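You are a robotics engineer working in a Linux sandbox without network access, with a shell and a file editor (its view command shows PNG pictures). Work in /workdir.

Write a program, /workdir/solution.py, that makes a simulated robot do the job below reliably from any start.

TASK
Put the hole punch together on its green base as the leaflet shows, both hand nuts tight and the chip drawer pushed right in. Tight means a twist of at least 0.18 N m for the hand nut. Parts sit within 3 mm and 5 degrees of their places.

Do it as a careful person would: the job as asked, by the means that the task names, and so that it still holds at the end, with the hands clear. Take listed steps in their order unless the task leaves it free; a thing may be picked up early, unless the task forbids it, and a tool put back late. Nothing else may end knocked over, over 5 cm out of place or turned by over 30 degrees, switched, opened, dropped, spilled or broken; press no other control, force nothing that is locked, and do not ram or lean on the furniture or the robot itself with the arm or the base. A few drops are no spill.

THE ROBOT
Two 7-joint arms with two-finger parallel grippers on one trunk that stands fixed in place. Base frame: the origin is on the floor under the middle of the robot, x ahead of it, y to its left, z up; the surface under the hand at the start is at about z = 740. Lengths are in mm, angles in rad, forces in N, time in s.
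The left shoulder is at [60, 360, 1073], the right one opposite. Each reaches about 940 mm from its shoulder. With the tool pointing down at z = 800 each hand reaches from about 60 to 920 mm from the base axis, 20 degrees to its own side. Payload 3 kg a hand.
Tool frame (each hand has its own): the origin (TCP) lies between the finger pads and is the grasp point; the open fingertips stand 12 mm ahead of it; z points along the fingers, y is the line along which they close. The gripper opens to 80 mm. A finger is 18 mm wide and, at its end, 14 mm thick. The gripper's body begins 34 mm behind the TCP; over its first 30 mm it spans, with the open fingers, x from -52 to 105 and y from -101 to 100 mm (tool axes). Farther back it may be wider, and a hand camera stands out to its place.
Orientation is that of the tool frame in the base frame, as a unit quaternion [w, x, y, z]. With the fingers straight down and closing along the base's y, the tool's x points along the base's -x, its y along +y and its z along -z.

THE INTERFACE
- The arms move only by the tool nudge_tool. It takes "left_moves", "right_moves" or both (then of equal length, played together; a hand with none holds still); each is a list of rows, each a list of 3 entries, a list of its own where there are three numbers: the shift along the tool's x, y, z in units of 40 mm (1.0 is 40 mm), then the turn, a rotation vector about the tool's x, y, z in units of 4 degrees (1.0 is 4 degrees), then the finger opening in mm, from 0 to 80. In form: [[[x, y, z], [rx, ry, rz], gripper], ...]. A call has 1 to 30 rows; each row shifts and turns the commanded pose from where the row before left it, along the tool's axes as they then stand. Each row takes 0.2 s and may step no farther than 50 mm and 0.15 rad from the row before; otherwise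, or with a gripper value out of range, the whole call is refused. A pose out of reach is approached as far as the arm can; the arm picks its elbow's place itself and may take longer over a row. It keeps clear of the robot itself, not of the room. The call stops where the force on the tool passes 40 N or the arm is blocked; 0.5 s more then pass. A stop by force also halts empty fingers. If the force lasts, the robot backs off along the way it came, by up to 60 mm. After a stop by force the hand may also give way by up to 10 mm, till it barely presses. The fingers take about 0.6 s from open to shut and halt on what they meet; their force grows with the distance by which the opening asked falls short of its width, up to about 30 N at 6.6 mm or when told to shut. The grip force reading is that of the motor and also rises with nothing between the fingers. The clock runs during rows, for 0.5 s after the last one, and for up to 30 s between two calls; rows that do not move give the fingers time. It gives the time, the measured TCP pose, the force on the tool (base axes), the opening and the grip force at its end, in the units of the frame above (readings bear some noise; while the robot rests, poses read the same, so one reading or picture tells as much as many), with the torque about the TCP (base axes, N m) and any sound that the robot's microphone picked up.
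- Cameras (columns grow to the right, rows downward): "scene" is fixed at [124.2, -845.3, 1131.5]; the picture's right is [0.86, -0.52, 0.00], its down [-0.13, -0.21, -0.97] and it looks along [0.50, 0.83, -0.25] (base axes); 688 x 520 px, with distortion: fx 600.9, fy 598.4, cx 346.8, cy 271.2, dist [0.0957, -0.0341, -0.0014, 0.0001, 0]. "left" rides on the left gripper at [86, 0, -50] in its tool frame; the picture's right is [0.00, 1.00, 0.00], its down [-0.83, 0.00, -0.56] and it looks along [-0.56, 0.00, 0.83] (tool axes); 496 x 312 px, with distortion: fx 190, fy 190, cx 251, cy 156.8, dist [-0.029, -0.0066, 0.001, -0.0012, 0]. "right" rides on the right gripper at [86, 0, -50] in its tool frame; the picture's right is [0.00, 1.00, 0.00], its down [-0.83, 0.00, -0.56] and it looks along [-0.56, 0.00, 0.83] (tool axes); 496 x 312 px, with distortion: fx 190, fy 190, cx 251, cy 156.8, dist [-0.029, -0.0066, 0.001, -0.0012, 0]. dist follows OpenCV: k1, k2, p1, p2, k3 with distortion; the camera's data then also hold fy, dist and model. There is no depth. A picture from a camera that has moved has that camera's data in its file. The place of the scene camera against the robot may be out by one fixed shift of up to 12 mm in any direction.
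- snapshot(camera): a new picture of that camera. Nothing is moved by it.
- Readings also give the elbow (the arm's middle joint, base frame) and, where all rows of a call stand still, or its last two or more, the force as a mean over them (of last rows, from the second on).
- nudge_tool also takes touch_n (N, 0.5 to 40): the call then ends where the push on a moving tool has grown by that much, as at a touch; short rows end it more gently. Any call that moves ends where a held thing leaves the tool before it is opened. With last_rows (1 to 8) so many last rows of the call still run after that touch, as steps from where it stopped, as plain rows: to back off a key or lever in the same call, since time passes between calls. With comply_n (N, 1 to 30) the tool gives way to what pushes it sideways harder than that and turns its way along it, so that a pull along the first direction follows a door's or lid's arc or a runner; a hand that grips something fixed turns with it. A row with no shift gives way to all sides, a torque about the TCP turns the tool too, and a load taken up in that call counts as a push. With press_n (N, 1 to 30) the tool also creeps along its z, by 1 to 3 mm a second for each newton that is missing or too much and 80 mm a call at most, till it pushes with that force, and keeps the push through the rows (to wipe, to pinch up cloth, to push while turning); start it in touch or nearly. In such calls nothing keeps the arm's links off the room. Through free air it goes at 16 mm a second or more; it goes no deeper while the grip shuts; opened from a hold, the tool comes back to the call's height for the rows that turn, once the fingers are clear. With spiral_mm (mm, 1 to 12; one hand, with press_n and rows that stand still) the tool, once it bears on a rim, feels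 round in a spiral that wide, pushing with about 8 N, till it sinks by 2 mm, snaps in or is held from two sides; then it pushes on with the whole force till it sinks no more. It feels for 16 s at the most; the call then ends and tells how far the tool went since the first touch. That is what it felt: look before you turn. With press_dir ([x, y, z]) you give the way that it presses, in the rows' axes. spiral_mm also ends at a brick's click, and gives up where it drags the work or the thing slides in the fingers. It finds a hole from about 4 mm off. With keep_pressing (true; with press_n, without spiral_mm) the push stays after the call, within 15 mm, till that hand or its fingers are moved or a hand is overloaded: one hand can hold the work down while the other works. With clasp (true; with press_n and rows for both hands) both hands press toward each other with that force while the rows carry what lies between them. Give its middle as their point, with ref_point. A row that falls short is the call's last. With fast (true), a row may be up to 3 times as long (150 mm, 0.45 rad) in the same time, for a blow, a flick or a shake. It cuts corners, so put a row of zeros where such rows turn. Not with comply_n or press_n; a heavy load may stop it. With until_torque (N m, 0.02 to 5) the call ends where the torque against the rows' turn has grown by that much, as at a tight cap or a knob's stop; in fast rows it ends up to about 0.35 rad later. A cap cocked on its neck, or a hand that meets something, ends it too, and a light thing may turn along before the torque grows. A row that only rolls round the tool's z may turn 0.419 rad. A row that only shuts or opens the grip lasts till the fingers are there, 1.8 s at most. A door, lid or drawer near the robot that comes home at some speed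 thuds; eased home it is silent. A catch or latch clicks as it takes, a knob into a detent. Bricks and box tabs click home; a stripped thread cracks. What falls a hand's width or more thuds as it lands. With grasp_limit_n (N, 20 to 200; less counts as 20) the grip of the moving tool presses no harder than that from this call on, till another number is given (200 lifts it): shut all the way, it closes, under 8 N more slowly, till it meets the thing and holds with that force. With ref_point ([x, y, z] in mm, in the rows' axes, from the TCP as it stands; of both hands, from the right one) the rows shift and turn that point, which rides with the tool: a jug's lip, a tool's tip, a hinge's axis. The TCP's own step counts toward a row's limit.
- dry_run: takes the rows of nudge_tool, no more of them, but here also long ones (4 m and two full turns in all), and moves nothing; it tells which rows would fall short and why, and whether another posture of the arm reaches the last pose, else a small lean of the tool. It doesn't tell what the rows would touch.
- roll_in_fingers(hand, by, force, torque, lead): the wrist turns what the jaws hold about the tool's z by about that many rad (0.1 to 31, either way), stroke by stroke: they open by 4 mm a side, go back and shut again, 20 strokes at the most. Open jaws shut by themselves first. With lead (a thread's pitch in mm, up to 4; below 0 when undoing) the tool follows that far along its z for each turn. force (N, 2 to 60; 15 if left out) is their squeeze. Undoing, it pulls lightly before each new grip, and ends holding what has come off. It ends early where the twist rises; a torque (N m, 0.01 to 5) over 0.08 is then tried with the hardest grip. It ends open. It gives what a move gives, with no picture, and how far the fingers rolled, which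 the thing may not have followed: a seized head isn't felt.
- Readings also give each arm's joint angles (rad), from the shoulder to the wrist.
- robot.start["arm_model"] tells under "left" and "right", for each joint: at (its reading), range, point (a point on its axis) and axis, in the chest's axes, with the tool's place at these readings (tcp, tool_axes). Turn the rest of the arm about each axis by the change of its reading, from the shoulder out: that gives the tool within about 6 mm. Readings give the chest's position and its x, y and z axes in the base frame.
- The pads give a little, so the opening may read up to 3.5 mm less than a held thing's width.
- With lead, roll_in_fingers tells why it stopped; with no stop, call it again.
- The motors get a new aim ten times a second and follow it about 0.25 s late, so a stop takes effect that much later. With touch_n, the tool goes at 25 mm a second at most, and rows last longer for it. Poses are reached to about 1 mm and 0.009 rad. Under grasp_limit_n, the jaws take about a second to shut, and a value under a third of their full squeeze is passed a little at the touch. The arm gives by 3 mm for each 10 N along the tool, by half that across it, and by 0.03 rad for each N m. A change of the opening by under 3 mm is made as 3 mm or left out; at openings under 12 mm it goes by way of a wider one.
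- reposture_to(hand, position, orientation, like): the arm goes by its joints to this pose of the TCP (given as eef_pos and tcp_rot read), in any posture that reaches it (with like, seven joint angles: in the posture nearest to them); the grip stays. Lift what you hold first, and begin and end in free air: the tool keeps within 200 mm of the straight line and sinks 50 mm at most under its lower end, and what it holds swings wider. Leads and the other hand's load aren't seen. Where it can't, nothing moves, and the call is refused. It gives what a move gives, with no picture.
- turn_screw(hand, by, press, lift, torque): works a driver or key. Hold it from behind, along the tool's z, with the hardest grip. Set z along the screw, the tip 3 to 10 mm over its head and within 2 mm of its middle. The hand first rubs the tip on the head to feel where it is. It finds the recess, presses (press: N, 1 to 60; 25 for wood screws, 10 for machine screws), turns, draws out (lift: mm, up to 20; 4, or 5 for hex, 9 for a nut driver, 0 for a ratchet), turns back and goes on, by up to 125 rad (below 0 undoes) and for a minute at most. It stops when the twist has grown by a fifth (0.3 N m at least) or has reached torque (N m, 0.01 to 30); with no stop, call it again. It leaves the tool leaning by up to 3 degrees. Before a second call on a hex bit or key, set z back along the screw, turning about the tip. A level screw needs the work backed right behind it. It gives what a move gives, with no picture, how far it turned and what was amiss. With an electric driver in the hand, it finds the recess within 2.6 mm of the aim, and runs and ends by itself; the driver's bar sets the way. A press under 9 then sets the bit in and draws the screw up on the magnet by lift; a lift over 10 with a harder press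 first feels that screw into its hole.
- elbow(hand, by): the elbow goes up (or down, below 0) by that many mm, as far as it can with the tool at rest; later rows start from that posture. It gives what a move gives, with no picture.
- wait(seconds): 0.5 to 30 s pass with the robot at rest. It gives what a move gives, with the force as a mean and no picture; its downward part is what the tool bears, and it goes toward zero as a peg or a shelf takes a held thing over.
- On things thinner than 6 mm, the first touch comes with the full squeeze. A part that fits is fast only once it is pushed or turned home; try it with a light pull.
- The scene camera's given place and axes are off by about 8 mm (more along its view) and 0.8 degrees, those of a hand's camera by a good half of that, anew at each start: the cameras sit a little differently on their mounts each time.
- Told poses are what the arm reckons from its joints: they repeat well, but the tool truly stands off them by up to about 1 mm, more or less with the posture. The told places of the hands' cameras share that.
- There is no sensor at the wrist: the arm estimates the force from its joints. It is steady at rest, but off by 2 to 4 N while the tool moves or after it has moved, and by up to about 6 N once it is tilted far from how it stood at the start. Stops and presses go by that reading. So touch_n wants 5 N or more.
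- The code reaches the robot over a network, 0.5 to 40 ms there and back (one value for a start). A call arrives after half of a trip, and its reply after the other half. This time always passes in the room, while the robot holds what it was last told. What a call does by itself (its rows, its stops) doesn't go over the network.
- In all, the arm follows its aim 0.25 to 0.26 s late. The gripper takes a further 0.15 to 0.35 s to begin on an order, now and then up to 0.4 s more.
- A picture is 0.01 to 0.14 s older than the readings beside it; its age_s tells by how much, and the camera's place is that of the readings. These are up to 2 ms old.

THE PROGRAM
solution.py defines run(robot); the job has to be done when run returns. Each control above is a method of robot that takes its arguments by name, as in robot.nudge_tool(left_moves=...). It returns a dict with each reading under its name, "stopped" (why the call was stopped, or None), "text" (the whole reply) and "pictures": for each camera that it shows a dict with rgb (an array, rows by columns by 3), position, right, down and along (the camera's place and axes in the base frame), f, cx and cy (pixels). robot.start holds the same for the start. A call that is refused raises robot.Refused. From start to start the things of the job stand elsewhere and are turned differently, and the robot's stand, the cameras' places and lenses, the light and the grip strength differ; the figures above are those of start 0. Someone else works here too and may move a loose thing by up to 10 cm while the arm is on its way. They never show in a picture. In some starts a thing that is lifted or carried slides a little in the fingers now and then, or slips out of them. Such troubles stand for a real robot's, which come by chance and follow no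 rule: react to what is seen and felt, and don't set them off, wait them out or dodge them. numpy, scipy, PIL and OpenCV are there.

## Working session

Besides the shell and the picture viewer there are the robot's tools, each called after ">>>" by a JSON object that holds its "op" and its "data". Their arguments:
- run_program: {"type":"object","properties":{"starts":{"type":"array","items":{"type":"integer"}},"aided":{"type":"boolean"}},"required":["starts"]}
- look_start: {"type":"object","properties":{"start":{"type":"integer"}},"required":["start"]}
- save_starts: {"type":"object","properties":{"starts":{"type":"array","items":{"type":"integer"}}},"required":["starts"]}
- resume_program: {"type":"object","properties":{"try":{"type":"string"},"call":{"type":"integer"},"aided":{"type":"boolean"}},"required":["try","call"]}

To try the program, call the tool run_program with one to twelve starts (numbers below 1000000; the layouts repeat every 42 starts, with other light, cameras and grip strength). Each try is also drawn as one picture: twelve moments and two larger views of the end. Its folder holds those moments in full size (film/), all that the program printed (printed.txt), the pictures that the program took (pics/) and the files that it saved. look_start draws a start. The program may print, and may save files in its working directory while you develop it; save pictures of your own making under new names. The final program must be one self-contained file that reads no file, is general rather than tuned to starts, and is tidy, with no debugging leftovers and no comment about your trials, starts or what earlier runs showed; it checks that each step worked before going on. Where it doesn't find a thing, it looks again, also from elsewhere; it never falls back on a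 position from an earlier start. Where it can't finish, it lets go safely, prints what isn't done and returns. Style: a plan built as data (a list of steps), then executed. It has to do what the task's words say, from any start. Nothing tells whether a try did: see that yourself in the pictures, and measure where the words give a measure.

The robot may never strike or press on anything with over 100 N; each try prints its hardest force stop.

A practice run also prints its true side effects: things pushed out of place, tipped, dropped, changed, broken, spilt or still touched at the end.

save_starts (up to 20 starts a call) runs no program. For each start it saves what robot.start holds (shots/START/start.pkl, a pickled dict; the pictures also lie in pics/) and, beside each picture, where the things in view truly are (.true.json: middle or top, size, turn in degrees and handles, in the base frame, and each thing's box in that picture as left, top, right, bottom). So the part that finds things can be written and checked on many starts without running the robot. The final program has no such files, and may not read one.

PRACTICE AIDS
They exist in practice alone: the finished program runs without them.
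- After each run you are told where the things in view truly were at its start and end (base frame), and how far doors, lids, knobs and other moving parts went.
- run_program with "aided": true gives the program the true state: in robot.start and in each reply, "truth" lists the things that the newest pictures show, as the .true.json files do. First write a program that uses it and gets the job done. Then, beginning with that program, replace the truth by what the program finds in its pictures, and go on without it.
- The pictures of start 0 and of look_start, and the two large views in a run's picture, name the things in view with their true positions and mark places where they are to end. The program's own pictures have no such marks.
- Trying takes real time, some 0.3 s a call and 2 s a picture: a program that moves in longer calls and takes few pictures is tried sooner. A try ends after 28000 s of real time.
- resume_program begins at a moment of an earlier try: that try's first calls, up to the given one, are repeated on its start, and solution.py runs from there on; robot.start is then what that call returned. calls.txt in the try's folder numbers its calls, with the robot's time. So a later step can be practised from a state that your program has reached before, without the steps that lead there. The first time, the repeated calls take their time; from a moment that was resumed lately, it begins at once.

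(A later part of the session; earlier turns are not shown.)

```bash
cd /workdir; cat > truth.py <<'E'
import json,glob,numpy as np
def things(s):
    out=[]
    for c in ('scene','right','left'):
        for t in json.load(open(f'/workdir/shots/{s}/pics/000_{c}.true.json'))['things']:
            if not any(o['name']==t['name'] and o['centre']==t['centre'] for o in out): out.append(t)
    return out
E
python3 -c "
from truth import *
import collections
D=collections.defaultdict(list)
for s in range(42):
    T=things(s)
    print(s,len(T),dict(collections.Counter(t['name'][:7] for t in T)) if len(T)!=17 else '')
    for t in T: D[t['name']].append(t['centre']+[t['yaw'],t['tilt']]+t['foot_top_z'])
for k,v in D.items():
    v=np.array(v); print(k,len(v)); print('  min',v.min(0)); print('  max',v.max(0)); print('  tilts',sorted(collections.Counter(v[:,4]).items()))
for s in (0,42,84): print([ (t['name'][:5],t['centre']) for t in things(s)])
"

```

```text
0 16 {'die pla': 1, 'guide b': 1, 'brass s': 2, 'return ': 4, 'punch p': 3, 'press b': 1, 'chip dr': 1, 'hand nu': 2, 'slat re': 1}
1 16 {'die pla': 1, 'guide b': 1, 'brass s': 2, 'return ': 4, 'punch p': 4, 'press b': 1, 'chip dr': 1, 'hand nu': 2}
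2 16 {'die pla': 1, 'guide b': 1, 'brass s': 2, 'return ': 4, 'punch p': 4, 'press b': 1, 'chip dr': 1, 'hand nu': 2}
3 16 {'die pla': 1, 'guide b': 1, 'brass s': 2, 'return ': 4, 'punch p': 4, 'press b': 1, 'chip dr': 1, 'hand nu': 2}
4 16 {'die pla': 1, 'guide b': 1, 'brass s': 2, 'return ': 4, 'punch p': 4, 'press b': 1, 'chip dr': 1, 'hand nu': 2}
5 16 {'die pla': 1, 'guide b': 1, 'brass s': 2, 'return ': 4, 'punch p': 4, 'press b': 1, 'chip dr': 1, 'hand nu': 2}
6 16 {'die pla': 1, 'guide b': 1, 'brass s': 2, 'return ': 4, 'punch p': 4, 'press b': 1, 'chip dr': 1, 'hand nu': 2}
7 16 {'die pla': 1, 'guide b': 1, 'brass s': 2, 'return ': 4, 'punch p': 4, 'press b': 1, 'chip dr': 1, 'hand nu': 2}
8 16 {'die pla': 1, 'guide b': 1, 'brass s': 2, 'return ': 4, 'punch p': 4, 'press b': 1, 'chip dr': 1, 'hand nu': 2}
9 16 {'die pla': 1, 'guide b': 1, 'brass s': 2, 'return ': 4, 'punch p': 4, 'press b': 1, 'chip dr': 1, 'hand nu': 2}
10 16 {'die pla': 1, 'guide b': 1, 'brass s': 2, 'return ': 4, 'punch p': 4, 'press b': 1, 'chip dr': 1, 'hand nu': 2}
11 16 {'die pla': 1, 'guide b': 1, 'brass s': 2, 'return ': 4, 'punch p': 4, 'press b': 1, 'chip dr': 1, 'hand nu': 2}
12 16 {'die pla': 1, 'guide b': 1, 'brass s': 2, 'return ': 4, 'punch p': 4, 'press b': 1, 'chip dr': 1, 'hand nu': 2}
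13 16 {'die pla': 1, 'guide b': 1, 'brass s': 2, 'return ': 4, 'punch p': 4, 'press b': 1, 'chip dr': 1, 'hand nu': 2}
14 16 {'die pla': 1, 'guide b': 1, 'brass s': 2, 'return ': 4, 'punch p': 4, 'press b': 1, 'chip dr': 1, 'hand nu': 2}
15 16 {'die pla': 1, 'guide b': 1, 'brass s': 2, 'return ': 4, 'punch p': 4, 'press b': 1, 'chip dr': 1, 'hand nu': 2}
16 16 {'die pla': 1, 'guide b': 1, 'brass s': 2, 'return ': 4, 'punch p': 4, 'press b': 1, 'chip dr': 1, 'hand nu': 2}
17 16 {'die pla': 1, 'guide b': 1, 'brass s': 2, 'return ': 4, 'punch p': 4, 'press b': 1, 'chip dr': 1, 'hand nu': 2}
18 16 {'die pla': 1, 'guide b': 1, 'brass s': 2, 'return ': 4, 'punch p': 4, 'press b': 1, 'chip dr': 1, 'hand nu': 2}
19 16 {'die pla': 1, 'guide b': 1, 'brass s': 2, 'return ': 4, 'punch p': 4, 'press b': 1, 'chip dr': 1, 'hand nu': 2}
20 16 {'die pla': 1, 'guide b': 1, 'brass s': 2, 'return ': 4, 'punch p': 4, 'press b': 1, 'chip dr': 1, 'hand nu': 2}
21 16 {'die pla': 1, 'guide b': 1, 'brass s': 2, 'return ': 4, 'punch p': 4, 'press b': 1, 'chip dr': 1, 'hand nu': 2}
22 16 {'die pla': 1, 'guide b': 1, 'brass s': 2, 'return ': 4, 'punch p': 4, 'press b': 1, 'chip dr': 1, 'hand nu': 2}
23 16 {'die pla': 1, 'guide b': 1, 'brass s': 2, 'return ': 4, 'punch p': 4, 'press b': 1, 'chip dr': 1, 'hand nu': 2}
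24 16 {'die pla': 1, 'guide b': 1, 'brass s': 2, 'return ': 4, 'punch p': 4, 'press b': 1, 'chip dr': 1, 'hand nu': 2}
25 16 {'die pla': 1, 'guide b': 1, 'brass s': 2, 'return ': 4, 'punch p': 4, 'press b': 1, 'chip dr': 1, 'hand nu': 2}
26 16 {'die pla': 1, 'guide b': 1, 'brass s': 2, 'return ': 4, 'punch p': 4, 'press b': 1, 'chip dr': 1, 'hand nu': 2}
27 16 {'die pla': 1, 'guide b': 1, 'brass s': 2, 'return ': 4, 'punch p': 4, 'press b': 1, 'chip dr': 1, 'hand nu': 2}
28 16 {'die pla': 1, 'guide b': 1, 'brass s': 2, 'return ': 4, 'punch p': 4, 'press b': 1, 'chip dr': 1, 'hand nu': 2}
29 16 {'die pla': 1, 'guide b': 1, 'brass s': 2, 'return ': 4, 'punch p': 4, 'press b': 1, 'chip dr': 1, 'hand nu': 2}
30 16 {'die pla': 1, 'guide b': 1, 'brass s': 2, 'return ': 4, 'punch p': 4, 'press b': 1, 'chip dr': 1, 'hand nu': 2}
31 16 {'die pla': 1, 'guide b': 1, 'brass s': 2, 'return ': 4, 'punch p': 4, 'press b': 1, 'chip dr': 1, 'hand nu': 2}
32 16 {'die pla': 1, 'guide b': 1, 'brass s': 2, 'return ': 4, 'punch p': 4, 'press b': 1, 'chip dr': 1, 'hand nu': 2}
33 16 {'die pla': 1, 'guide b': 1, 'brass s': 2, 'return ': 4, 'punch p': 4, 'press b': 1, 'chip dr': 1, 'hand nu': 2}
34 16 {'die pla': 1, 'guide b': 1, 'brass s': 2, 'return ': 4, 'punch p': 4, 'press b': 1, 'chip dr': 1, 'hand nu': 2}
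35 16 {'die pla': 1, 'guide b': 1, 'brass s': 2, 'return ': 4, 'punch p': 4, 'press b': 1, 'chip dr': 1, 'hand nu': 2}
36 16 {'die pla': 1, 'guide b': 1, 'brass s': 2, 'return ': 4, 'punch p': 4, 'press b': 1, 'chip dr': 1, 'hand nu': 2}
37 16 {'die pla': 1, 'guide b': 1, 'brass s': 2, 'return ': 4, 'punch p': 4, 'press b': 1, 'chip dr': 1, 'hand nu': 2}
38 16 {'die pla': 1, 'guide b': 1, 'brass s': 2, 'return ': 4, 'punch p': 4, 'press b': 1, 'chip dr': 1, 'hand nu': 2}
39 16 {'die pla': 1, 'guide b': 1, 'brass s': 2, 'return ': 4, 'punch p': 4, 'press b': 1, 'chip dr': 1, 'hand nu': 2}
40 16 {'die pla': 1, 'guide b': 1, 'brass s': 2, 'return ': 4, 'punch p': 4, 'press b': 1, 'chip dr': 1, 'hand nu': 2}
41 16 {'die pla': 1, 'guide b': 1, 'brass s': 2, 'return ': 3, 'punch p': 3, 'press b': 1, 'chip dr': 1, 'hand nu': 2, 'parts b': 1, 'slat re': 1}
die plate 42
  min [403.  98. 751. -31.   0. 748. 754.]
  max [747. 366. 751.  28.   0. 748. 754.]
  tilts [(np.float64(0.0), 42)]
guide block 42
  min [ 410.  -30.  775. -180.    0.  740.  810.]
  max [792. 442. 783. 180.  17. 748. 825.]
  tilts [(np.float64(0.0), 22), (np.float64(3.0), 6), (np.float64(4.0), 4), (np.float64(5.0), 1), (np.float64(8.0), 3), (np.float64(9.0), 1), (np.float64(13.0), 1), (np.float64(14.0), 2), (np.float64(16.0), 1), (np.float64(17.0), 1)]
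brass spacer 84
  min [ 415. -311.  758.  -98.    0.  756.  761.]
  max [708. -91. 758. -86.   0. 756. 761.]
  tilts [(np.float64(0.0), 84)]
return spring 167
  min [ 346. -441.  746. -180.    0.  738.  753.]
  max [869. 218. 761. 175.  90. 748. 774.]
  tilts [(np.float64(0.0), 164), (np.float64(90.0), 3)]
punch pin 166
  min [ 341. -410.  745. -177.   13.  733.  755.]
  max [870. 297. 764. 179.  96. 744. 790.]
  tilts [(np.float64(13.0), 2), (np.float64(75.0), 2), (np.float64(84.0), 159), (np.float64(90.0), 1), (np.float64(95.0), 1), (np.float64(96.0), 1)]
press bar 42
  min [ 427. -113.  759. -117.    0.  740.  778.]
  max [828. 228. 759. 153.   0. 740. 778.]
  tilts [(np.float64(0.0), 42)]
chip drawer 42
  min [ 368. -519.  748. -179.    0.  740.  756.]
  max [ 799. -226.  748.  171.    0.  740.  756.]
  tilts [(np.float64(0.0), 42)]
hand nut 84
  min [ 467. -421.  748. -179.    0.  737.  756.]
  max [895.  61. 756. 170.  29. 748. 771.]
  tilts [(np.float64(0.0), 79), (np.float64(20.0), 1), (np.float64(24.0), 1), (np.float64(26.0), 1), (np.float64(27.0), 1), (np.float64(29.0), 1)]
slat rest 2
  min [611. 293. 744.  -4.   0. 740. 748.]
  max [676. 294. 744.   7.   0. 740. 748.]
  tilts [(np.float64(0.0), 2)]
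parts board 1
  min [ 683. -103.  754.  -96.    0.  740.  768.]
  max [ 683. -103.  754.  -96.    0.  740.  768.]
  tilts [(np.float64(0.0), 1)]
[('die p', [673.0, 255.0, 751.0]), ('guide', [654.0, 386.0, 781.0]), ('brass', [614.0, -161.0, 758.0]), ('brass', [658.0, -161.0, 758.0]), ('retur', [501.0, -85.0, 753.0]), ('punch', [510.0, -4.0, 745.0]), ('retur', [801.0, -190.0, 753.0]), ('punch', [752.0, 174.0, 745.0]), ('retur', [768.0, 191.0, 753.0]), ('punch', [437.0, -35.0, 745.0]), ('retur', [544.0, -119.0, 753.0]), ('press', [541.0, 89.0, 759.0]), ('chip ', [799.0, -329.0, 748.0]), ('hand ', [763.0, -173.0, 756.0]), ('hand ', [801.0, -56.0, 748.0]), ('slat ', [676.0, 293.0, 744.0])]
[('die p', [673.0, 255.0, 751.0]), ('guide', [654.0, 386.0, 781.0]), ('brass', [614.0, -161.0, 758.0]), ('brass', [658.0, -161.0, 758.0]), ('retur', [501.0, -85.0, 753.0]), ('punch', [510.0, -4.0, 745.0]), ('retur', [801.0, -190.0, 753.0]), ('punch', [752.0, 174.0, 745.0]), ('retur', [768.0, 191.0, 753.0]), ('punch', [437.0, -35.0, 745.0]), ('retur', [544.0, -119.0, 753.0]), ('punch', [736.0, 112.0, 745.0]), ('press', [541.0, 89.0, 759.0]), ('chip ', [799.0, -329.0, 748.0]), ('hand ', [763.0, -173.0, 756.0]), ('hand ', [801.0, -56.0, 748.0])]
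[('die p', [673.0, 255.0, 751.0]), ('guide', [654.0, 386.0, 781.0]), ('brass', [614.0, -161.0, 758.0]), ('brass', [658.0, -161.0, 758.0]), ('retur', [501.0, -85.0, 753.0]), ('punch', [510.0, -4.0, 745.0]), ('retur', [801.0, -190.0, 753.0]), ('punch', [752.0, 174.0, 745.0]), ('retur', [768.0, 191.0, 753.0]), ('punch', [437.0, -35.0, 745.0]), ('retur', [544.0, -119.0, 753.0]), ('press', [541.0, 89.0, 759.0]), ('chip ', [799.0, -329.0, 748.0]), ('hand ', [763.0, -173.0, 756.0]), ('hand ', [801.0, -56.0, 748.0]), ('slat ', [676.0, 293.0, 744.0])]
```

View /workdir/runs/004_start5/pics/000_scene.png

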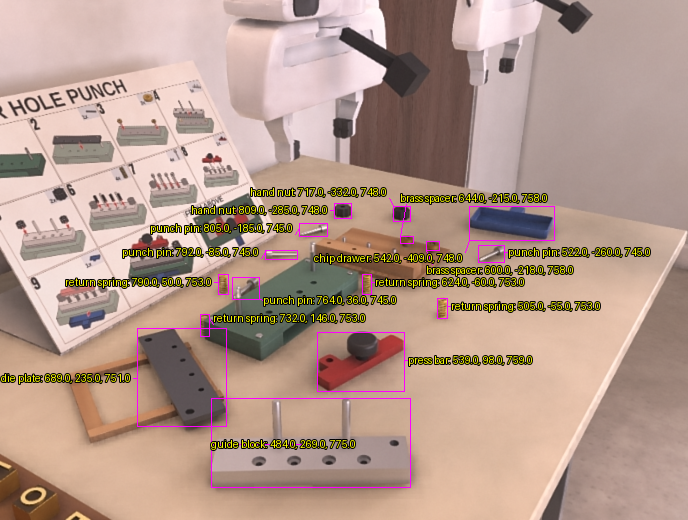

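```bash
cd /workdir; python3 -c "
from truth import *
for s in range(42):
    T=things(s)
    o=[]
    for n,ab in (('die plate','D'),('guide block','G'),('press bar','B'),('chip drawer','C'),('hand nut','N'),('brass spacer','W')):
        for t in T:
            if t['name']==n: o.append('%s(%d,%d,%d;%d%s)'%(ab,*t['centre'],t['yaw'],',t%d'%t['tilt'] if t['tilt'] else ''))
    for t in T:
        if t['name']=='punch pin' and (t['tilt']!=84 or t['centre'][2]!=745): o.append('P(%d,%d,%d;%d,t%d)'%(*t['centre'],t['yaw'],t['tilt']))
        if t['name']=='return spring' and (t['tilt']!=0 or t['centre'][2]!=753): o.append('S(%d,%d,%d;%d,t%d)'%(*t['centre'],t['yaw'],t['tilt']))
    print(s,' '.join(o))
"
python3 -c "
from PIL import Image
W=Image.new('RGB',(496*4,312*4))
for k,i in enumerate(range(1,9)):
    for j,c in enumerate(('right','left')):
        W.paste(Image.open(f'shots/{i}/pics/000_{c}.png').convert('RGB'),(496*((k%2)*2+j),312*(k//2)))
W.save('v/c.png')"
```

```text
0 D(673,255,751;-4) G(654,386,781;42,t4) B(541,89,759;10) C(799,-329,748;-6) N(763,-173,756;-101) N(801,-56,748;-105) W(614,-161,758;-90) W(658,-161,758;-90)
1 D(708,247,751;1) G(665,410,775;-178) B(577,127,759;-100) C(496,-327,748;-126) N(657,-228,748;-113) N(895,-233,748;-149) W(614,-161,758;-90) W(658,-161,758;-90)
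2 D(706,188,751;-10) G(589,283,779;-157,t3) B(507,-83,759;99) C(753,-449,748;162) N(698,-272,754;138,t29) N(803,-227,748;-59) W(606,-239,758;-93) W(649,-242,758;-93)
3 D(567,253,751;3) G(535,372,781;38,t4) B(718,42,759;82) C(613,-313,748;138) N(654,-162,756;-91) N(854,-175,748;-35) W(566,-160,758;-91) W(610,-161,758;-91) P(589,-112,753;-23,t84)
4 D(747,98,751;1) G(753,232,780;-156,t3) B(828,-113,759;57) C(664,-445,748;-112) N(752,-311,756;-90) N(876,-268,748;43) W(664,-311,758;-90) W(708,-311,758;-90) P(681,44,764;173,t13)
5 D(689,235,751;-28) G(484,269,775;-146) B(539,98,759;-103) C(542,-409,748;9) N(717,-332,748;114) N(809,-285,748;-57) W(600,-218,758;-87) W(644,-215,758;-87)
6 D(560,213,751;-9) G(581,338,780;-21,t3) B(682,60,759;-90) C(474,-350,748;-179) N(595,-207,756;-89) N(693,-174,748;146) W(507,-209,758;-89) W(551,-208,758;-89) P(512,-160,753;-172,t84)
7 D(632,366,751;-17) G(654,439,783;-17) B(748,228,759;94) C(739,-280,748;150) N(651,-110,756;-89) N(749,5,748;114) W(564,-112,758;-89) W(608,-111,758;-89)
8 D(630,193,751;-2) G(622,370,775;-180) B(720,22,759;-92) C(511,-375,748;38) N(641,-299,748;-53) N(788,-264,748;71) W(564,-211,758;-90) W(608,-211,758;-90)
9 D(571,242,751;8) G(725,344,775;-24) B(755,47,759;-88) C(662,-351,748;14) N(588,-253,748;-158) N(800,-121,748;-125) W(598,-187,758;-94) W(642,-190,758;-94)
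10 D(625,211,751;3) G(687,335,780;-29,t16) B(659,27,759;-96) C(476,-333,748;-4) N(503,-235,756;-92) N(613,-145,748;-173) W(415,-232,758;-92) W(459,-233,758;-92)
11 D(624,197,751;10) G(720,312,780;21,t3) B(482,54,759;-43) C(788,-349,748;37) N(652,-211,756;-90) N(807,-234,748;-6) W(564,-211,758;-90) W(608,-211,758;-90)
12 D(734,186,751;6) G(792,278,782;167,t5) B(814,12,759;-87) C(646,-401,748;76) N(719,-261,756;41) N(874,-297,748;101) W(591,-268,758;-86) W(635,-265,758;-86)
13 D(618,186,751;-6) G(626,262,783;-6) B(713,6,759;-106) C(632,-430,748;-148) N(652,-261,756;-90) N(804,-315,748;-4) W(564,-261,758;-90) W(608,-261,758;-90) S(627,-209,761;127,t0)
14 D(489,156,751;9) G(410,-30,775;-109) B(708,-82,759;-95) C(543,-440,748;58) N(576,-294,756;-93) N(778,-286,748;4) W(488,-289,758;-93) W(532,-292,758;-93) P(615,-266,753;43,t84)
15 D(706,284,751;8) G(605,402,779;-2,t14) B(765,150,759;-91) C(508,-333,748;-12) N(821,-244,748;-3) N(758,-161,756;-94) W(624,-151,758;-94) W(667,-154,758;-94)
16 D(502,246,751;27) G(488,335,783;35) B(682,42,759;-105) C(638,-372,748;11) N(467,-241,748;42) N(601,-98,756;-179) W(514,-161,758;-90) W(558,-161,758;-90) P(513,-33,749;-150,t96) S(566,-108,761;-98,t0)
17 D(573,261,751;-15) G(681,317,781;163,t4) B(730,121,759;-77) C(642,-329,748;91) N(652,-161,756;-90) N(716,11,748;104) W(564,-161,758;-90) W(608,-161,758;-90) P(704,-151,751;100,t90)
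18 D(558,222,751;-1) G(560,298,783;-1) B(675,60,759;-75) C(580,-328,748;0) N(553,-238,756;-94) N(749,-238,748;152) W(465,-233,758;-94) W(509,-235,758;-94) P(618,-181,753;146,t84) S(460,-169,761;-150,t0) P(489,-280,749;172,t75)
19 D(697,234,751;-5) G(693,318,783;159) B(777,112,759;-106) C(512,-402,748;-19) N(657,-295,748;-61) N(862,-255,748;-169) W(629,-223,758;-89) W(673,-223,758;-89)
20 D(592,303,751;-12) G(681,406,781;-172,t8) B(791,116,759;-91) C(730,-326,748;-3) N(648,-130,756;-98) N(782,-26,748;-44) W(560,-119,758;-98) W(604,-124,758;-98)
21 D(562,144,751;-5) G(559,239,783;-165) B(456,-54,759;153) C(638,-519,748;-46) N(661,-322,756;47) N(704,-259,748;17) W(514,-311,758;-90) W(558,-311,758;-90)
22 D(475,265,751;-23) G(677,371,775;-170) B(671,59,759;-92) C(610,-268,748;171) N(602,-161,756;-90) N(725,-187,748;-38) W(514,-161,758;-90) W(558,-161,758;-90)
23 D(517,213,751;-13) G(579,376,775;180) B(652,-20,759;89) C(554,-319,748;-165) N(513,-208,756;-98) N(703,-282,748;4) W(425,-197,758;-98) W(469,-202,758;-98) S(558,-153,761;77,t0)
24 D(572,326,751;-5) G(616,434,782;23,t9) B(453,172,759;94) C(449,-226,748;23) N(566,-167,748;-97) N(746,61,748;-122) W(514,-111,758;-90) W(558,-111,758;-90) P(548,262,764;131,t13)
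25 D(518,102,751;10) G(725,245,779;-37,t3) B(735,-68,759;90) C(637,-488,748;-4) N(568,-358,748;70) N(729,-294,752;-95,t20) W(564,-311,758;-90) W(608,-311,758;-90) S(527,-237,746;89,t90)
26 D(574,218,751;24) G(486,267,783;-168) B(663,15,759;-88) C(603,-365,748;2) N(602,-261,756;-90) N(793,-271,748;70) W(514,-261,758;-90) W(558,-261,758;-90)
27 D(589,257,751;0) G(593,383,780;158,t3) B(676,117,759;-80) C(486,-316,748;-148) N(602,-161,756;-90) N(637,-284,748;-109) W(514,-161,758;-90) W(558,-161,758;-90)
28 D(574,252,751;1) G(521,333,783;7) B(736,180,759;-115) C(609,-373,748;-73) N(650,-218,756;-89) N(738,-293,748;163) W(562,-220,758;-89) W(606,-219,758;-89)
29 D(403,124,751;-31) G(451,252,779;-19,t13) B(667,-36,759;-98) C(453,-444,748;72) N(654,-292,756;-86) N(716,-292,756;28) W(566,-298,758;-86) W(610,-295,758;-86)
30 D(641,243,751;-9) G(652,318,783;-9) B(678,52,759;-117) C(542,-318,748;99) N(602,-211,756;-90) N(637,-281,748;65) W(514,-211,758;-90) W(558,-211,758;-90) S(543,-147,761;139,t0)
31 D(573,108,751;11) G(576,278,775;-178) B(662,-48,759;-85) C(368,-383,748;15) N(670,-421,748;-32) N(702,-334,748;-107) W(514,-311,758;-90) W(558,-311,758;-90)
32 D(548,341,751;15) G(600,442,782;-163,t4) B(700,215,759;-96) C(400,-275,748;76) N(611,-210,748;-8) N(731,-101,748;89) W(514,-91,758;-89) W(558,-91,758;-89) S(523,-33,761;-151,t0)
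33 D(580,175,751;2) G(479,282,779;-153,t14) B(685,29,759;-110) C(503,-464,748;69) N(589,-306,754;-167,t26) N(732,-266,748;-15) W(496,-280,758;-88) W(540,-279,758;-88) S(457,-237,746;93,t90)
34 D(582,230,751;-3) G(546,359,780;-169,t17) B(722,-7,759;-67) C(599,-380,748;-165) N(563,-201,756;-89) N(610,-200,756;-89) W(475,-203,758;-89) W(519,-202,758;-89) S(643,-114,746;98,t90)
35 D(523,136,751;-14) G(740,213,775;-2) B(727,-59,759;-92) C(541,-472,748;-170) N(739,-416,748;104) N(765,-324,748;157) W(564,-311,758;-90) W(608,-311,758;-90)
36 D(577,232,751;-6) G(690,345,775;160) B(547,43,759;110) C(681,-364,748;32) N(732,-203,756;-95) N(803,-217,754;-15,t27) W(644,-196,758;-95) W(688,-199,758;-95) P(663,-231,749;46,t95) P(708,-141,753;66,t84)
37 D(611,209,751;-2) G(647,334,781;11,t8) B(680,13,759;98) C(411,-312,748;23) N(588,-190,756;-90) N(635,-190,756;-90) W(500,-190,758;-90) W(544,-190,758;-90)
38 D(533,315,751;28) G(497,382,783;28) B(427,87,759;142) C(579,-265,748;0) N(654,-161,753;-37,t24) N(709,19,748;125) W(492,-175,758;-87) W(536,-172,758;-87)
39 D(584,305,751;-15) G(604,378,783;-15) B(671,124,759;-89) C(603,-314,748;-23) N(621,-111,756;170) N(695,-60,748;-116) W(514,-161,758;-90) W(558,-161,758;-90)
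40 D(737,249,751;-16) G(630,416,775;-2) B(789,83,759;126) C(797,-266,748;-16) N(702,-161,756;-90) N(834,-166,748;-79) W(614,-161,758;-90) W(658,-161,758;-90) P(679,-205,749;156,t75)
41 D(616,257,751;7) G(552,380,780;158,t8) B(782,113,759;-94) C(635,-247,748;-2) N(700,-151,756;-96) N(821,-74,748;-179) W(613,-142,758;-96) W(656,-146,758;-96)
```

View /workdir/v/c.png

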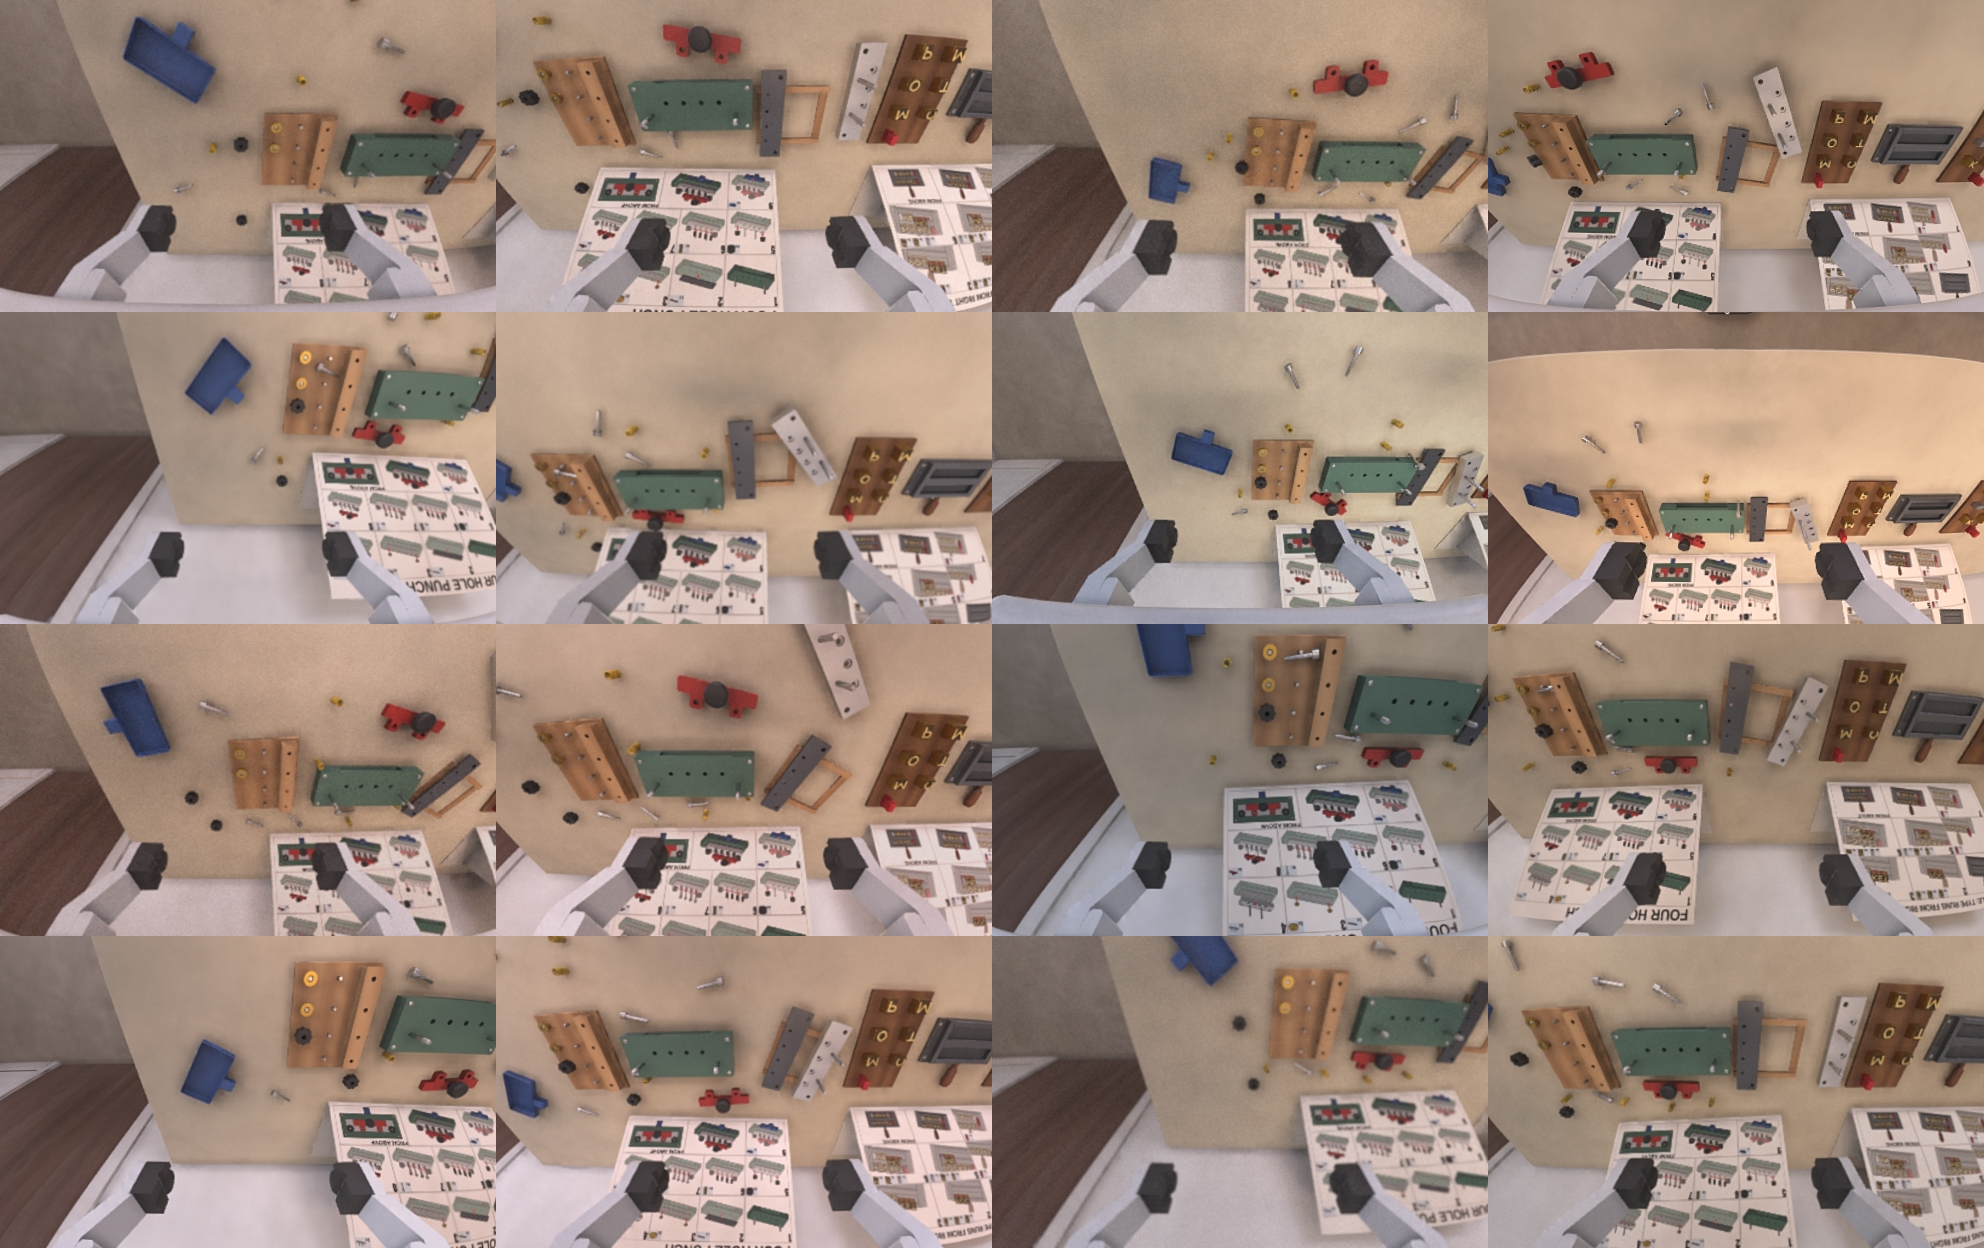

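```bash
cd /workdir; python3 -c "
import pickle,numpy as np
from scipy.spatial.transform import Rotation as Ro
np.set_printoptions(precision=3,suppress=True,linewidth=200)
for s in list(range(0,24))+[42,43,84]:
    d=pickle.load(open(f'shots/{s}/start.pkl','rb'))
    o=[]
    for c in ('left','right'):
        p=d['pictures'][c]; q=d[c+'_tcp_rot']; R=Ro.from_quat(q[1:]+q[:1]).as_matrix()
        o.append('%s f%.0f c%.0f,%.0f %s %s at%s al%s'%(p['rgb'].shape[:2],p['f'],p['cx'],p['cy'],p.get('model'),np.round(p.get('dist',[]),3),np.round(R.T@(p['position']-d[c+'_eef_pos']),0),np.round(R.T@p['along'],2)))
    p=d['pictures']['scene']
    print(s,' | '.join(o),'| S',p['position'].round(),p['f'],p.get('model'))
"

```

```text
0 (312, 496) f190 c251,157 radial [-0.029 -0.007  0.001 -0.001  0.   ] at[ 86.  -0. -51.] al[-0.56  0.    0.83] | (312, 496) f190 c251,157 radial [-0.029 -0.007  0.001 -0.001  0.   ] at[ 86.   0. -50.] al[-0.56  0.    0.83] | S [ 124. -845. 1132.] 600.9 radial
1 (312, 496) f190 c251,157 radial [-0.029 -0.007  0.001 -0.001  0.   ] at[ 87.  -1. -51.] al[-0.56  0.    0.83] | (312, 496) f190 c251,157 radial [-0.029 -0.007  0.001 -0.001  0.   ] at[ 87.   0. -49.] al[-0.56  0.    0.83] | S [  89.  706. 1177.] 710.3 radial
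2 (312, 496) f190 c251,157 radial [-0.029 -0.007  0.001 -0.001  0.   ] at[ 87.   0. -51.] al[-0.56 -0.    0.83] | (312, 496) f190 c251,157 radial [-0.029 -0.007  0.001 -0.001  0.   ] at[ 86.  -1. -50.] al[-0.56 -0.    0.83] | S [ 355.  806. 1252.] 710.3 radial
3 (312, 496) f190 c251,157 radial [-0.029 -0.007  0.001 -0.001  0.   ] at[ 87.   1. -51.] al[-0.56 -0.    0.83] | (312, 496) f190 c251,157 radial [-0.029 -0.007  0.001 -0.001  0.   ] at[ 87.  -1. -50.] al[-0.56 -0.    0.83] | S [  31.  686. 1148.] 708.7 radial
4 (312, 496) f190 c251,157 radial [-0.029 -0.007  0.001 -0.001  0.   ] at[ 87.   1. -51.] al[-0.56  0.    0.83] | (312, 496) f190 c251,157 radial [-0.029 -0.007  0.001 -0.001  0.   ] at[ 86.  -0. -50.] al[-0.56 -0.    0.83] | S [ 183. -835. 1076.] 697.5 radial
5 (312, 496) f190 c251,157 radial [-0.029 -0.007  0.001 -0.001  0.   ] at[ 85.   0. -51.] al[-0.56  0.    0.83] | (312, 496) f190 c251,157 radial [-0.029 -0.007  0.001 -0.001  0.   ] at[ 87.   0. -50.] al[-0.56  0.    0.83] | S [ 176.  683. 1195.] 688.2 radial
6 (312, 496) f190 c251,157 radial [-0.029 -0.007  0.001 -0.001  0.   ] at[ 86.   1. -51.] al[-0.56  0.    0.83] | (312, 496) f190 c251,157 radial [-0.029 -0.007  0.001 -0.001  0.   ] at[ 87.  -0. -50.] al[-0.56  0.    0.83] | S [ 243. -777. 1187.] 581.5 radial
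7 (312, 496) f190 c251,157 radial [-0.029 -0.007  0.001 -0.001  0.   ] at[ 86.   0. -51.] al[-0.56  0.    0.83] | (312, 496) f190 c251,157 radial [-0.029 -0.007  0.001 -0.001  0.   ] at[ 87.   0. -50.] al[-0.56  0.    0.83] | S [  52. -651. 1216.] 642.5 radial
8 (312, 496) f190 c251,157 radial [-0.029 -0.007  0.001 -0.001  0.   ] at[ 86.   0. -51.] al[-0.56 -0.    0.83] | (312, 496) f190 c251,157 radial [-0.029 -0.007  0.001 -0.001  0.   ] at[ 86.   0. -50.] al[-0.56 -0.    0.83] | S [ 315.  782. 1165.] 710.3 radial
9 (312, 496) f190 c251,157 radial [-0.029 -0.007  0.001 -0.001  0.   ] at[ 87.  -1. -51.] al[-0.56 -0.    0.83] | (312, 496) f190 c251,157 radial [-0.029 -0.007  0.001 -0.001  0.   ] at[ 86.  -0. -50.] al[-0.56  0.    0.83] | S [ 362.  782. 1284.] 710.3 radial
10 (312, 496) f190 c251,157 radial [-0.029 -0.007  0.001 -0.001  0.   ] at[ 86.   1. -51.] al[-0.56  0.    0.83] | (312, 496) f190 c251,157 radial [-0.029 -0.007  0.001 -0.001  0.   ] at[ 87.  -0. -50.] al[-0.56 -0.    0.83] | S [ 146. -750. 1210.] 613.0 radial
11 (312, 496) f190 c251,157 radial [-0.029 -0.007  0.001 -0.001  0.   ] at[ 86.  -1. -51.] al[-0.56  0.    0.83] | (312, 496) f190 c251,157 radial [-0.029 -0.007  0.001 -0.001  0.   ] at[ 86.   0. -50.] al[-0.56  0.    0.83] | S [  74.  730. 1297.] 710.3 radial
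12 (312, 496) f190 c251,157 radial [-0.029 -0.007  0.001 -0.001  0.   ] at[ 86.   1. -51.] al[-0.56 -0.    0.83] | (312, 496) f190 c251,157 radial [-0.029 -0.007  0.001 -0.001  0.   ] at[ 87.  -1. -50.] al[-0.56 -0.    0.83] | S [ 410.  698. 1284.] 681.4 radial
13 (312, 496) f190 c251,157 radial [-0.029 -0.007  0.001 -0.001  0.   ] at[ 87.   1. -51.] al[-0.56  0.    0.83] | (312, 496) f190 c251,157 radial [-0.029 -0.007  0.001 -0.001  0.   ] at[ 86.  -1. -50.] al[-0.56  0.    0.83] | S [  74. -852. 1292.] 710.3 radial
14 (312, 496) f190 c251,157 radial [-0.029 -0.007  0.001 -0.001  0.   ] at[ 87.  -0. -51.] al[-0.56 -0.    0.83] | (312, 496) f190 c251,157 radial [-0.029 -0.007  0.001 -0.001  0.   ] at[ 86.  -1. -50.] al[-0.56 -0.    0.83] | S [  -28. -1202.  1226.] 710.3 radial
15 (312, 496) f190 c251,157 radial [-0.029 -0.007  0.001 -0.001  0.   ] at[ 86.  -1. -51.] al[-0.56  0.    0.83] | (312, 496) f190 c251,157 radial [-0.029 -0.007  0.001 -0.001  0.   ] at[ 86.   1. -50.] al[-0.56  0.    0.83] | S [ 318.  841. 1207.] 637.9 radial
16 (312, 496) f190 c251,157 radial [-0.029 -0.007  0.001 -0.001  0.   ] at[ 87.  -0. -51.] al[-0.56 -0.    0.83] | (312, 496) f190 c251,157 radial [-0.029 -0.007  0.001 -0.001  0.   ] at[ 86.  -0. -50.] al[-0.56 -0.    0.83] | S [ 281. -865. 1168.] 710.3 radial
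17 (312, 496) f190 c251,157 radial [-0.029 -0.007  0.001 -0.001  0.   ] at[ 86.   1. -51.] al[-0.56 -0.    0.83] | (312, 496) f190 c251,157 radial [-0.029 -0.007  0.001 -0.001  0.   ] at[ 87.   0. -50.] al[-0.56 -0.    0.83] | S [ 289. -793. 1150.] 710.3 radial
18 (312, 496) f190 c251,157 radial [-0.029 -0.007  0.001 -0.001  0.   ] at[ 86.  -1. -51.] al[-0.56  0.    0.83] | (312, 496) f190 c251,157 radial [-0.029 -0.007  0.001 -0.001  0.   ] at[ 86.   0. -50.] al[-0.56  0.    0.83] | S [  54. -727. 1204.] 654.8 radial
19 (312, 496) f190 c251,157 radial [-0.029 -0.007  0.001 -0.001  0.   ] at[ 87.  -0. -51.] al[-0.56  0.    0.83] | (312, 496) f190 c251,157 radial [-0.029 -0.007  0.001 -0.001  0.   ] at[ 86.  -0. -50.] al[-0.56  0.    0.83] | S [ 299.  754. 1196.] 677.6 radial
20 (312, 496) f190 c251,157 radial [-0.029 -0.007  0.001 -0.001  0.   ] at[ 85.  -0. -51.] al[-0.56 -0.    0.83] | (312, 496) f190 c251,157 radial [-0.029 -0.007  0.001 -0.001  0.   ] at[ 86.   1. -50.] al[-0.56 -0.    0.83] | S [ 268.  873. 1139.] 710.3 radial
21 (312, 496) f190 c251,157 radial [-0.029 -0.007  0.001 -0.001  0.   ] at[ 87.  -1. -51.] al[-0.56  0.    0.83] | (312, 496) f190 c251,157 radial [-0.029 -0.007  0.001 -0.001  0.   ] at[ 86.  -0. -50.] al[-0.56 -0.    0.83] | S [  185. -1021.  1211.] 667.3 radial
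22 (312, 496) f190 c251,157 radial [-0.029 -0.007  0.001 -0.001  0.   ] at[ 86.   1. -51.] al[-0.56 -0.    0.83] | (312, 496) f190 c251,157 radial [-0.029 -0.007  0.001 -0.001  0.   ] at[ 87.  -0. -50.] al[-0.56 -0.    0.83] | S [ 204. -826. 1136.] 669.0 radial
23 (312, 496) f190 c251,157 radial [-0.029 -0.007  0.001 -0.001  0.   ] at[ 87.  -1. -51.] al[-0.56  0.    0.83] | (312, 496) f190 c251,157 radial [-0.029 -0.007  0.001 -0.001  0.   ] at[ 86.   0. -50.] al[-0.56  0.    0.83] | S [  95.  806. 1161.] 710.3 radial
42 (312, 496) f190 c251,157 radial [-0.029 -0.007  0.001 -0.001  0.   ] at[ 85.  -0. -51.] al[-0.56 -0.    0.83] | (312, 496) f190 c251,157 radial [-0.029 -0.007  0.001 -0.001  0.   ] at[ 86.   1. -50.] al[-0.56 -0.    0.83] | S [ 243.  927. 1283.] 710.3 radial
43 (312, 496) f190 c251,157 radial [-0.029 -0.007  0.001 -0.001  0.   ] at[ 86.  -1. -51.] al[-0.56  0.    0.83] | (312, 496) f190 c251,157 radial [-0.029 -0.007  0.001 -0.001  0.   ] at[ 86.   1. -50.] al[-0.56  0.    0.83] | S [ 130.  740. 1167.] 710.3 radial
84 (312, 496) f190 c251,157 radial [-0.029 -0.007  0.001 -0.001  0.   ] at[ 86.   1. -51.] al[-0.56  0.    0.83] | (312, 496) f190 c251,157 radial [-0.029 -0.007  0.001 -0.001  0.   ] at[ 87.   0. -50.] al[-0.56  0.    0.83] | S [ 175. -819. 1287.] 614.0 radial
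```

```bash
cd /workdir; cat > xlib.py <<'E'
import numpy as np, pickle, time
from scipy.spatial.transform import Rotation as Ro
np.set_printoptions(precision=2,suppress=True,linewidth=200)
def qR(q): return Ro.from_quat([q[1],q[2],q[3],q[0]]).as_matrix()
DOWN=np.diag([-1.,1,-1])
def Rz(d): return Ro.from_euler('z',d,degrees=True).as_matrix()
def Ry(d): return Ro.from_euler('y',d,degrees=True).as_matrix()
def Rx(d): return Ro.from_euler('x',d,degrees=True).as_matrix()
class X:
    def __init__(s,robot):
        s.r=robot; s.last=robot.start; s.n=0; s.log=[]; s.g={'left':80,'right':80}
    def pose(s,h): return np.array(s.last[h+'_eef_pos']),qR(s.last[h+'_tcp_rot'])
    def rows(s,h,p,R,g,mm=45,rad=.14):
        p0,R0=s.pose(h); w=Ro.from_matrix(R0.T@R).as_rotvec()
        n=int(max(1,np.ceil(np.linalg.norm(p-p0)/mm),np.ceil(np.linalg.norm(w)/rad)))
        out=[];Rc=R0
        for i in range(n):
            out.append([list(Rc.T@(p-p0)/n/40),list(np.degrees(w/n)/4),g]); Rc=Rc@Ro.from_rotvec(w/n).as_matrix()
        return out
    def move(s,h,p,R=None,g=None,mm=45,rad=.14,still=0,**k):
        p=np.array(p,float)
        if R is None: R=s.pose(h)[1]
        if g is not None: s.g[h]=g
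        rows=s.rows(h,p,R,s.g[h],mm,rad)+[[[0,0,0],[0,0,0],s.g[h]]]*still
        t=time.time()
        for i in range(0,len(rows),30):
            s.last=s.r.nudge_tool(**{h+'_moves':rows[i:i+30]},**k)
            if s.last['stopped']: break
        q,Q=s.pose(h)
        print(h,'to',p,'err',q-p,np.degrees(Ro.from_matrix(Q@R.T).as_rotvec()),'F',s.last[h+'_wrist_force'],'w',s.last[h+'_width'],'t',s.last['time'],'real %.1f'%(time.time()-t),s.last['stopped'],list(s.last.get('pictures',{})))
        return s.last
    def snap(s,c,name=''):
        r=s.r.snapshot(camera=c)
        p=dict(r['pictures'][c]); p['cam']=c; p['name']=name
        p['read']={k:v for k,v in {**s.last,**r}.items() if k not in('pictures','text')}
        s.log.append(p); pickle.dump(s.log,open('log.pkl','wb')); return r
    def look(s,h,target,dist,yaw=0,tilt=0,name=''):
        R=Rz(yaw)@Ry(-tilt)@DOWN
        c=np.array(target)-dist*(R@np.array([-.563,0,.826]))
        s.move(h,c-R@np.array([86,0,-50]),R,still=1); s.snap(h,name)
E
cat > e1.py <<'E'
def run(robot):
    x=X(robot)
    print(robot.start.keys())
    r=x.move('left',[500,350,1050],DOWN)
    print(r['text']); print(r.keys())
    B=[680,40,770]
    x.look('right',B,300,0,0,'base')
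    r=x.snap('scene'); print(r['text'],r.keys())
    x.look('right',B,220,0,-20,'base')
    x.look('right',B,200,40,-10,'base')
    x.look('right',B,200,-40,-10,'base')
    x.look('right',B,200,0,-34,'base')
    x.look('right',B,200,0,10,'base')
    x.look('right',B,220,90,-10,'base')
    x.look('right',B,300,0,0,'base')
    for tgt in ([880,30,830],[900,110,880],[900,-60,880],[860,110,800],[860,-60,800]):
        x.look('right',tgt,210,0,25,'leaf')
    x.look('right',B,300,0,0,'base')
    x.look('right',[660,-130,750],200,0,-20,'board')
    x.look('right',[660,-130,750],200,60,-10,'board')
    x.look('right',[541,89,750],170,0,-20,'bar')
    x.look('right',[541,89,750],170,70,0,'bar')
    x.look('right',[510,-40,745],150,0,-20,'pin')
    x.look('right',[799,-329,745],180,0,-20,'drawer')
    x.look('right',[799,-329,745],180,50,0,'drawer')
    x.move('right',[500,-250,1000],DOWN)
    x.look('left',[673,255,750],200,0,-25,'die')
    x.look('left',[673,255,750],180,-70,-20,'die')
    x.look('left',[654,386,770],200,0,-25,'guide')
    x.look('left',[654,386,770],200,-50,0,'guide')
    x.move('left',[550,60,950],Rz(-90)@Ry(-0)@DOWN)
    x.move('right',[550,-250,1000],Rz(90)@Ry(-45)@DOWN); x.snap('right','hand'); x.snap('scene')
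    x.move('left',[550,60,950],DOWN); x.snap('right','hand');x.snap('scene')
E
cat xlib.py e1.py > solution.py
```

```text
(no output)
```

>>> {"op": "run_program", "data": {"starts": [0], "aided": true}}

```text
start 0: the program ran to its end; ended at 67 s after 60 calls; force stops 0; side effects: none; picture: runs/005_start0/film.png
truly, at the start (base frame, mm): die plate middle [673.0, 255.0, 751.0], turned -4.0 degrees; guide block middle [654.0, 386.0, 781.0], turned 42.0 degrees; brass spacer middle [614.0, -161.0, 758.0], turned -90.0 degrees; brass spacer middle [658.0, -161.0, 758.0], turned -90.0 degrees; return spring middle [501.0, -85.0, 753.0], turned 124.0 degrees; punch pin middle [510.0, -4.0, 745.0], turned -114.0 degrees; return spring middle [801.0, -190.0, 753.0], turned 37.0 degrees; punch pin middle [752.0, 174.0, 745.0], turned 28.0 degrees; return spring middle [768.0, 191.0, 753.0], turned 27.0 degrees; punch pin middle [437.0, -35.0, 745.0], turned 93.0 degrees; return spring middle [544.0, -119.0, 753.0], turned 23.0 degrees; press bar middle [541.0, 89.0, 759.0], turned 10.0 degrees; chip drawer middle [799.0, -329.0, 748.0], turned -6.0 degrees; hand nut middle [763.0, -173.0, 756.0], turned -101.0 degrees; hand nut middle [801.0, -56.0, 748.0], turned -105.0 degrees; slat rest middle [676.0, 293.0, 744.0], turned -4.0 degrees
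truly, at the end (base frame, mm): die plate middle [673.0, 255.0, 751.0], turned -4.0 degrees; guide block middle [654.0, 386.0, 781.0], turned 42.0 degrees; brass spacer middle [614.0, -161.0, 758.0], turned -90.0 degrees; brass spacer middle [658.0, -161.0, 758.0], turned -90.0 degrees; return spring middle [501.0, -85.0, 753.0], turned 124.0 degrees; punch pin middle [510.0, -4.0, 745.0], turned -114.0 degrees; return spring middle [801.0, -190.0, 753.0], turned 37.0 degrees; punch pin middle [752.0, 174.0, 745.0], turned 28.0 degrees; return spring middle [768.0, 191.0, 753.0], turned 27.0 degrees; punch pin middle [437.0, -35.0, 745.0], turned 93.0 degrees; return spring middle [544.0, -119.0, 753.0], turned 23.0 degrees; press bar middle [541.0, 89.0, 759.0], turned 10.0 degrees; chip drawer middle [799.0, -329.0, 748.0], turned -6.0 degrees; hand nut middle [763.0, -173.0, 756.0], turned -101.0 degrees; hand nut middle [801.0, -56.0, 748.0], turned -105.0 degrees; parts board middle [680.0, -115.0, 754.0], turned -90.0 degrees
 21.2 real 0.9 None []
right to [818.61 110.   978.27] err [ -6.91 -25.2  -16.17] [0.   0.18 0.  ] F [1.5, -0.1, -0.9] w 80.0 t 22.6 real 0.8 None []
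right to [818.61 -60.   978.27] err [0.89 0.1  0.43] [0.   0.04 0.  ] F [1.9, -0.1, 0.4] w 80.0 t 24.6 real 1.0 None []
right to [778.61 110.   898.27] err [-1.21  0.5  -0.27] [-0.14  0.04  0.09] F [0.9, 0.8, 0.3] w 80.0 t 26.3 real 0.8 None []
right to [778.61 -60.   898.27] err [ 0.69 -0.1  -0.07] [0.   0.04 0.  ] F [0.9, -1.3, -0.4] w 80.0 t 28.0 real 0.8 None []
right to [597.1  40.  967.8] err [ 0.2 -0.3  0.4] [ 0.23  0.   -0.23] F [1.0, 1.2, 0.8] w 80.0 t 29.9 real 0.9 None []
right to [ 674.4  -130.    867.35] err [ 0.7   0.1  -0.55] [-0.07 -0.19  0.25] F [1.0, -0.4, 1.6] w 80.0 t 31.8 real 1.0 None []
right to [ 656.9  -135.36  868.07] err [-0.    0.36  0.13] [ 0.05 -0.16  0.14] F [0.8, -0.7, -0.2] w 80.0 t 34.1 real 1.2 None []
right to [562.8   89.   838.29] err [ 1.    0.4  -0.19] [-0.17  0.15 -0.32] F [-0.2, -0.6, 1.3] w 80.0 t 36.5 real 1.1 None []
right to [537.68  79.88 840.42] err [-0.28 -0.68  0.28] [ 0.29 -0.22  0.21] F [0.8, -0.6, 0.9] w 80.0 t 39.4 real 2.2 None []
right to [536.73 -40.   813.91] err [-0.03  0.4   0.49] [-0.11  0.04  0.02] F [1.7, -0.8, 0.9] w 80.0 t 42.1 real 1.3 None []
right to [ 818.34 -329.    842.98] err [-30.14  27.9   -3.58] [-0.09  0.15  0.13] F [1.1, 0.2, 1.9] w 80.0 t 44.8 real 1.5 None []
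right to [ 789.14 -340.75  843.68] err [-0.14  0.05 -0.38] [-0.16 -0.2  -0.2 ] F [1.0, -1.1, -1.3] w 80.0 t 47.1 real 1.2 None []
right to [ 500. -250. 1000.] err [ 0.  -1.1  1.1] [0.23 0.11 0.  ] F [1.7, -0.7, 0.4] w 80.0 t 49.4 real 1.2 None []
left to [697.58 255.   865.65] err [-0.68 -0.1  -0.25] [-0.11  0.07  0.02] F [-1.6, 0.3, 1.9] w 80.0 t 51.7 real 1.1 None []
left to [679.61 236.83 847.98] err [ 0.49  0.07 -0.08] [0.16 0.12 0.11] F [1.0, -0.6, 1.6] w 80.0 t 54.2 real 1.3 None []
left to [678.58 386.   885.65] err [ 0.02 -0.1  -0.05] [-0.22  0.07  0.05] F [0.3, -2.5, 0.6] w 80.0 t 56.8 real 1.3 None []
left to [636.9  406.38 885.2 ] err [-0.2   0.82  0.7 ] [ 0.31 -0.15 -0.41] F [-1.6, -1.7, 0.7] w 80.0 t 58.9 real 1.0 None []
left to [550.  60. 950.] err [ 1.5 -0.6 -0.8] [ 0.   -0.16  0.32] F [0.5, 0.2, 1.1] w 80.0 t 61.2 real 1.1 None []
right to [ 550. -250. 1000.] err [0.2 0.1 0.1] [-0.03 -0.38  0.28] F [1.1, -0.5, 1.1] w 80.0 t 64.3 real 1.5 None []
left to [550.  60. 950.] err [ 0.3 -0.3  0.4] [-0.11  0.11  0.  ] F [-1.6, 1.1, 0.0] w 80.0 t 67.3 real 1.4 None []
```

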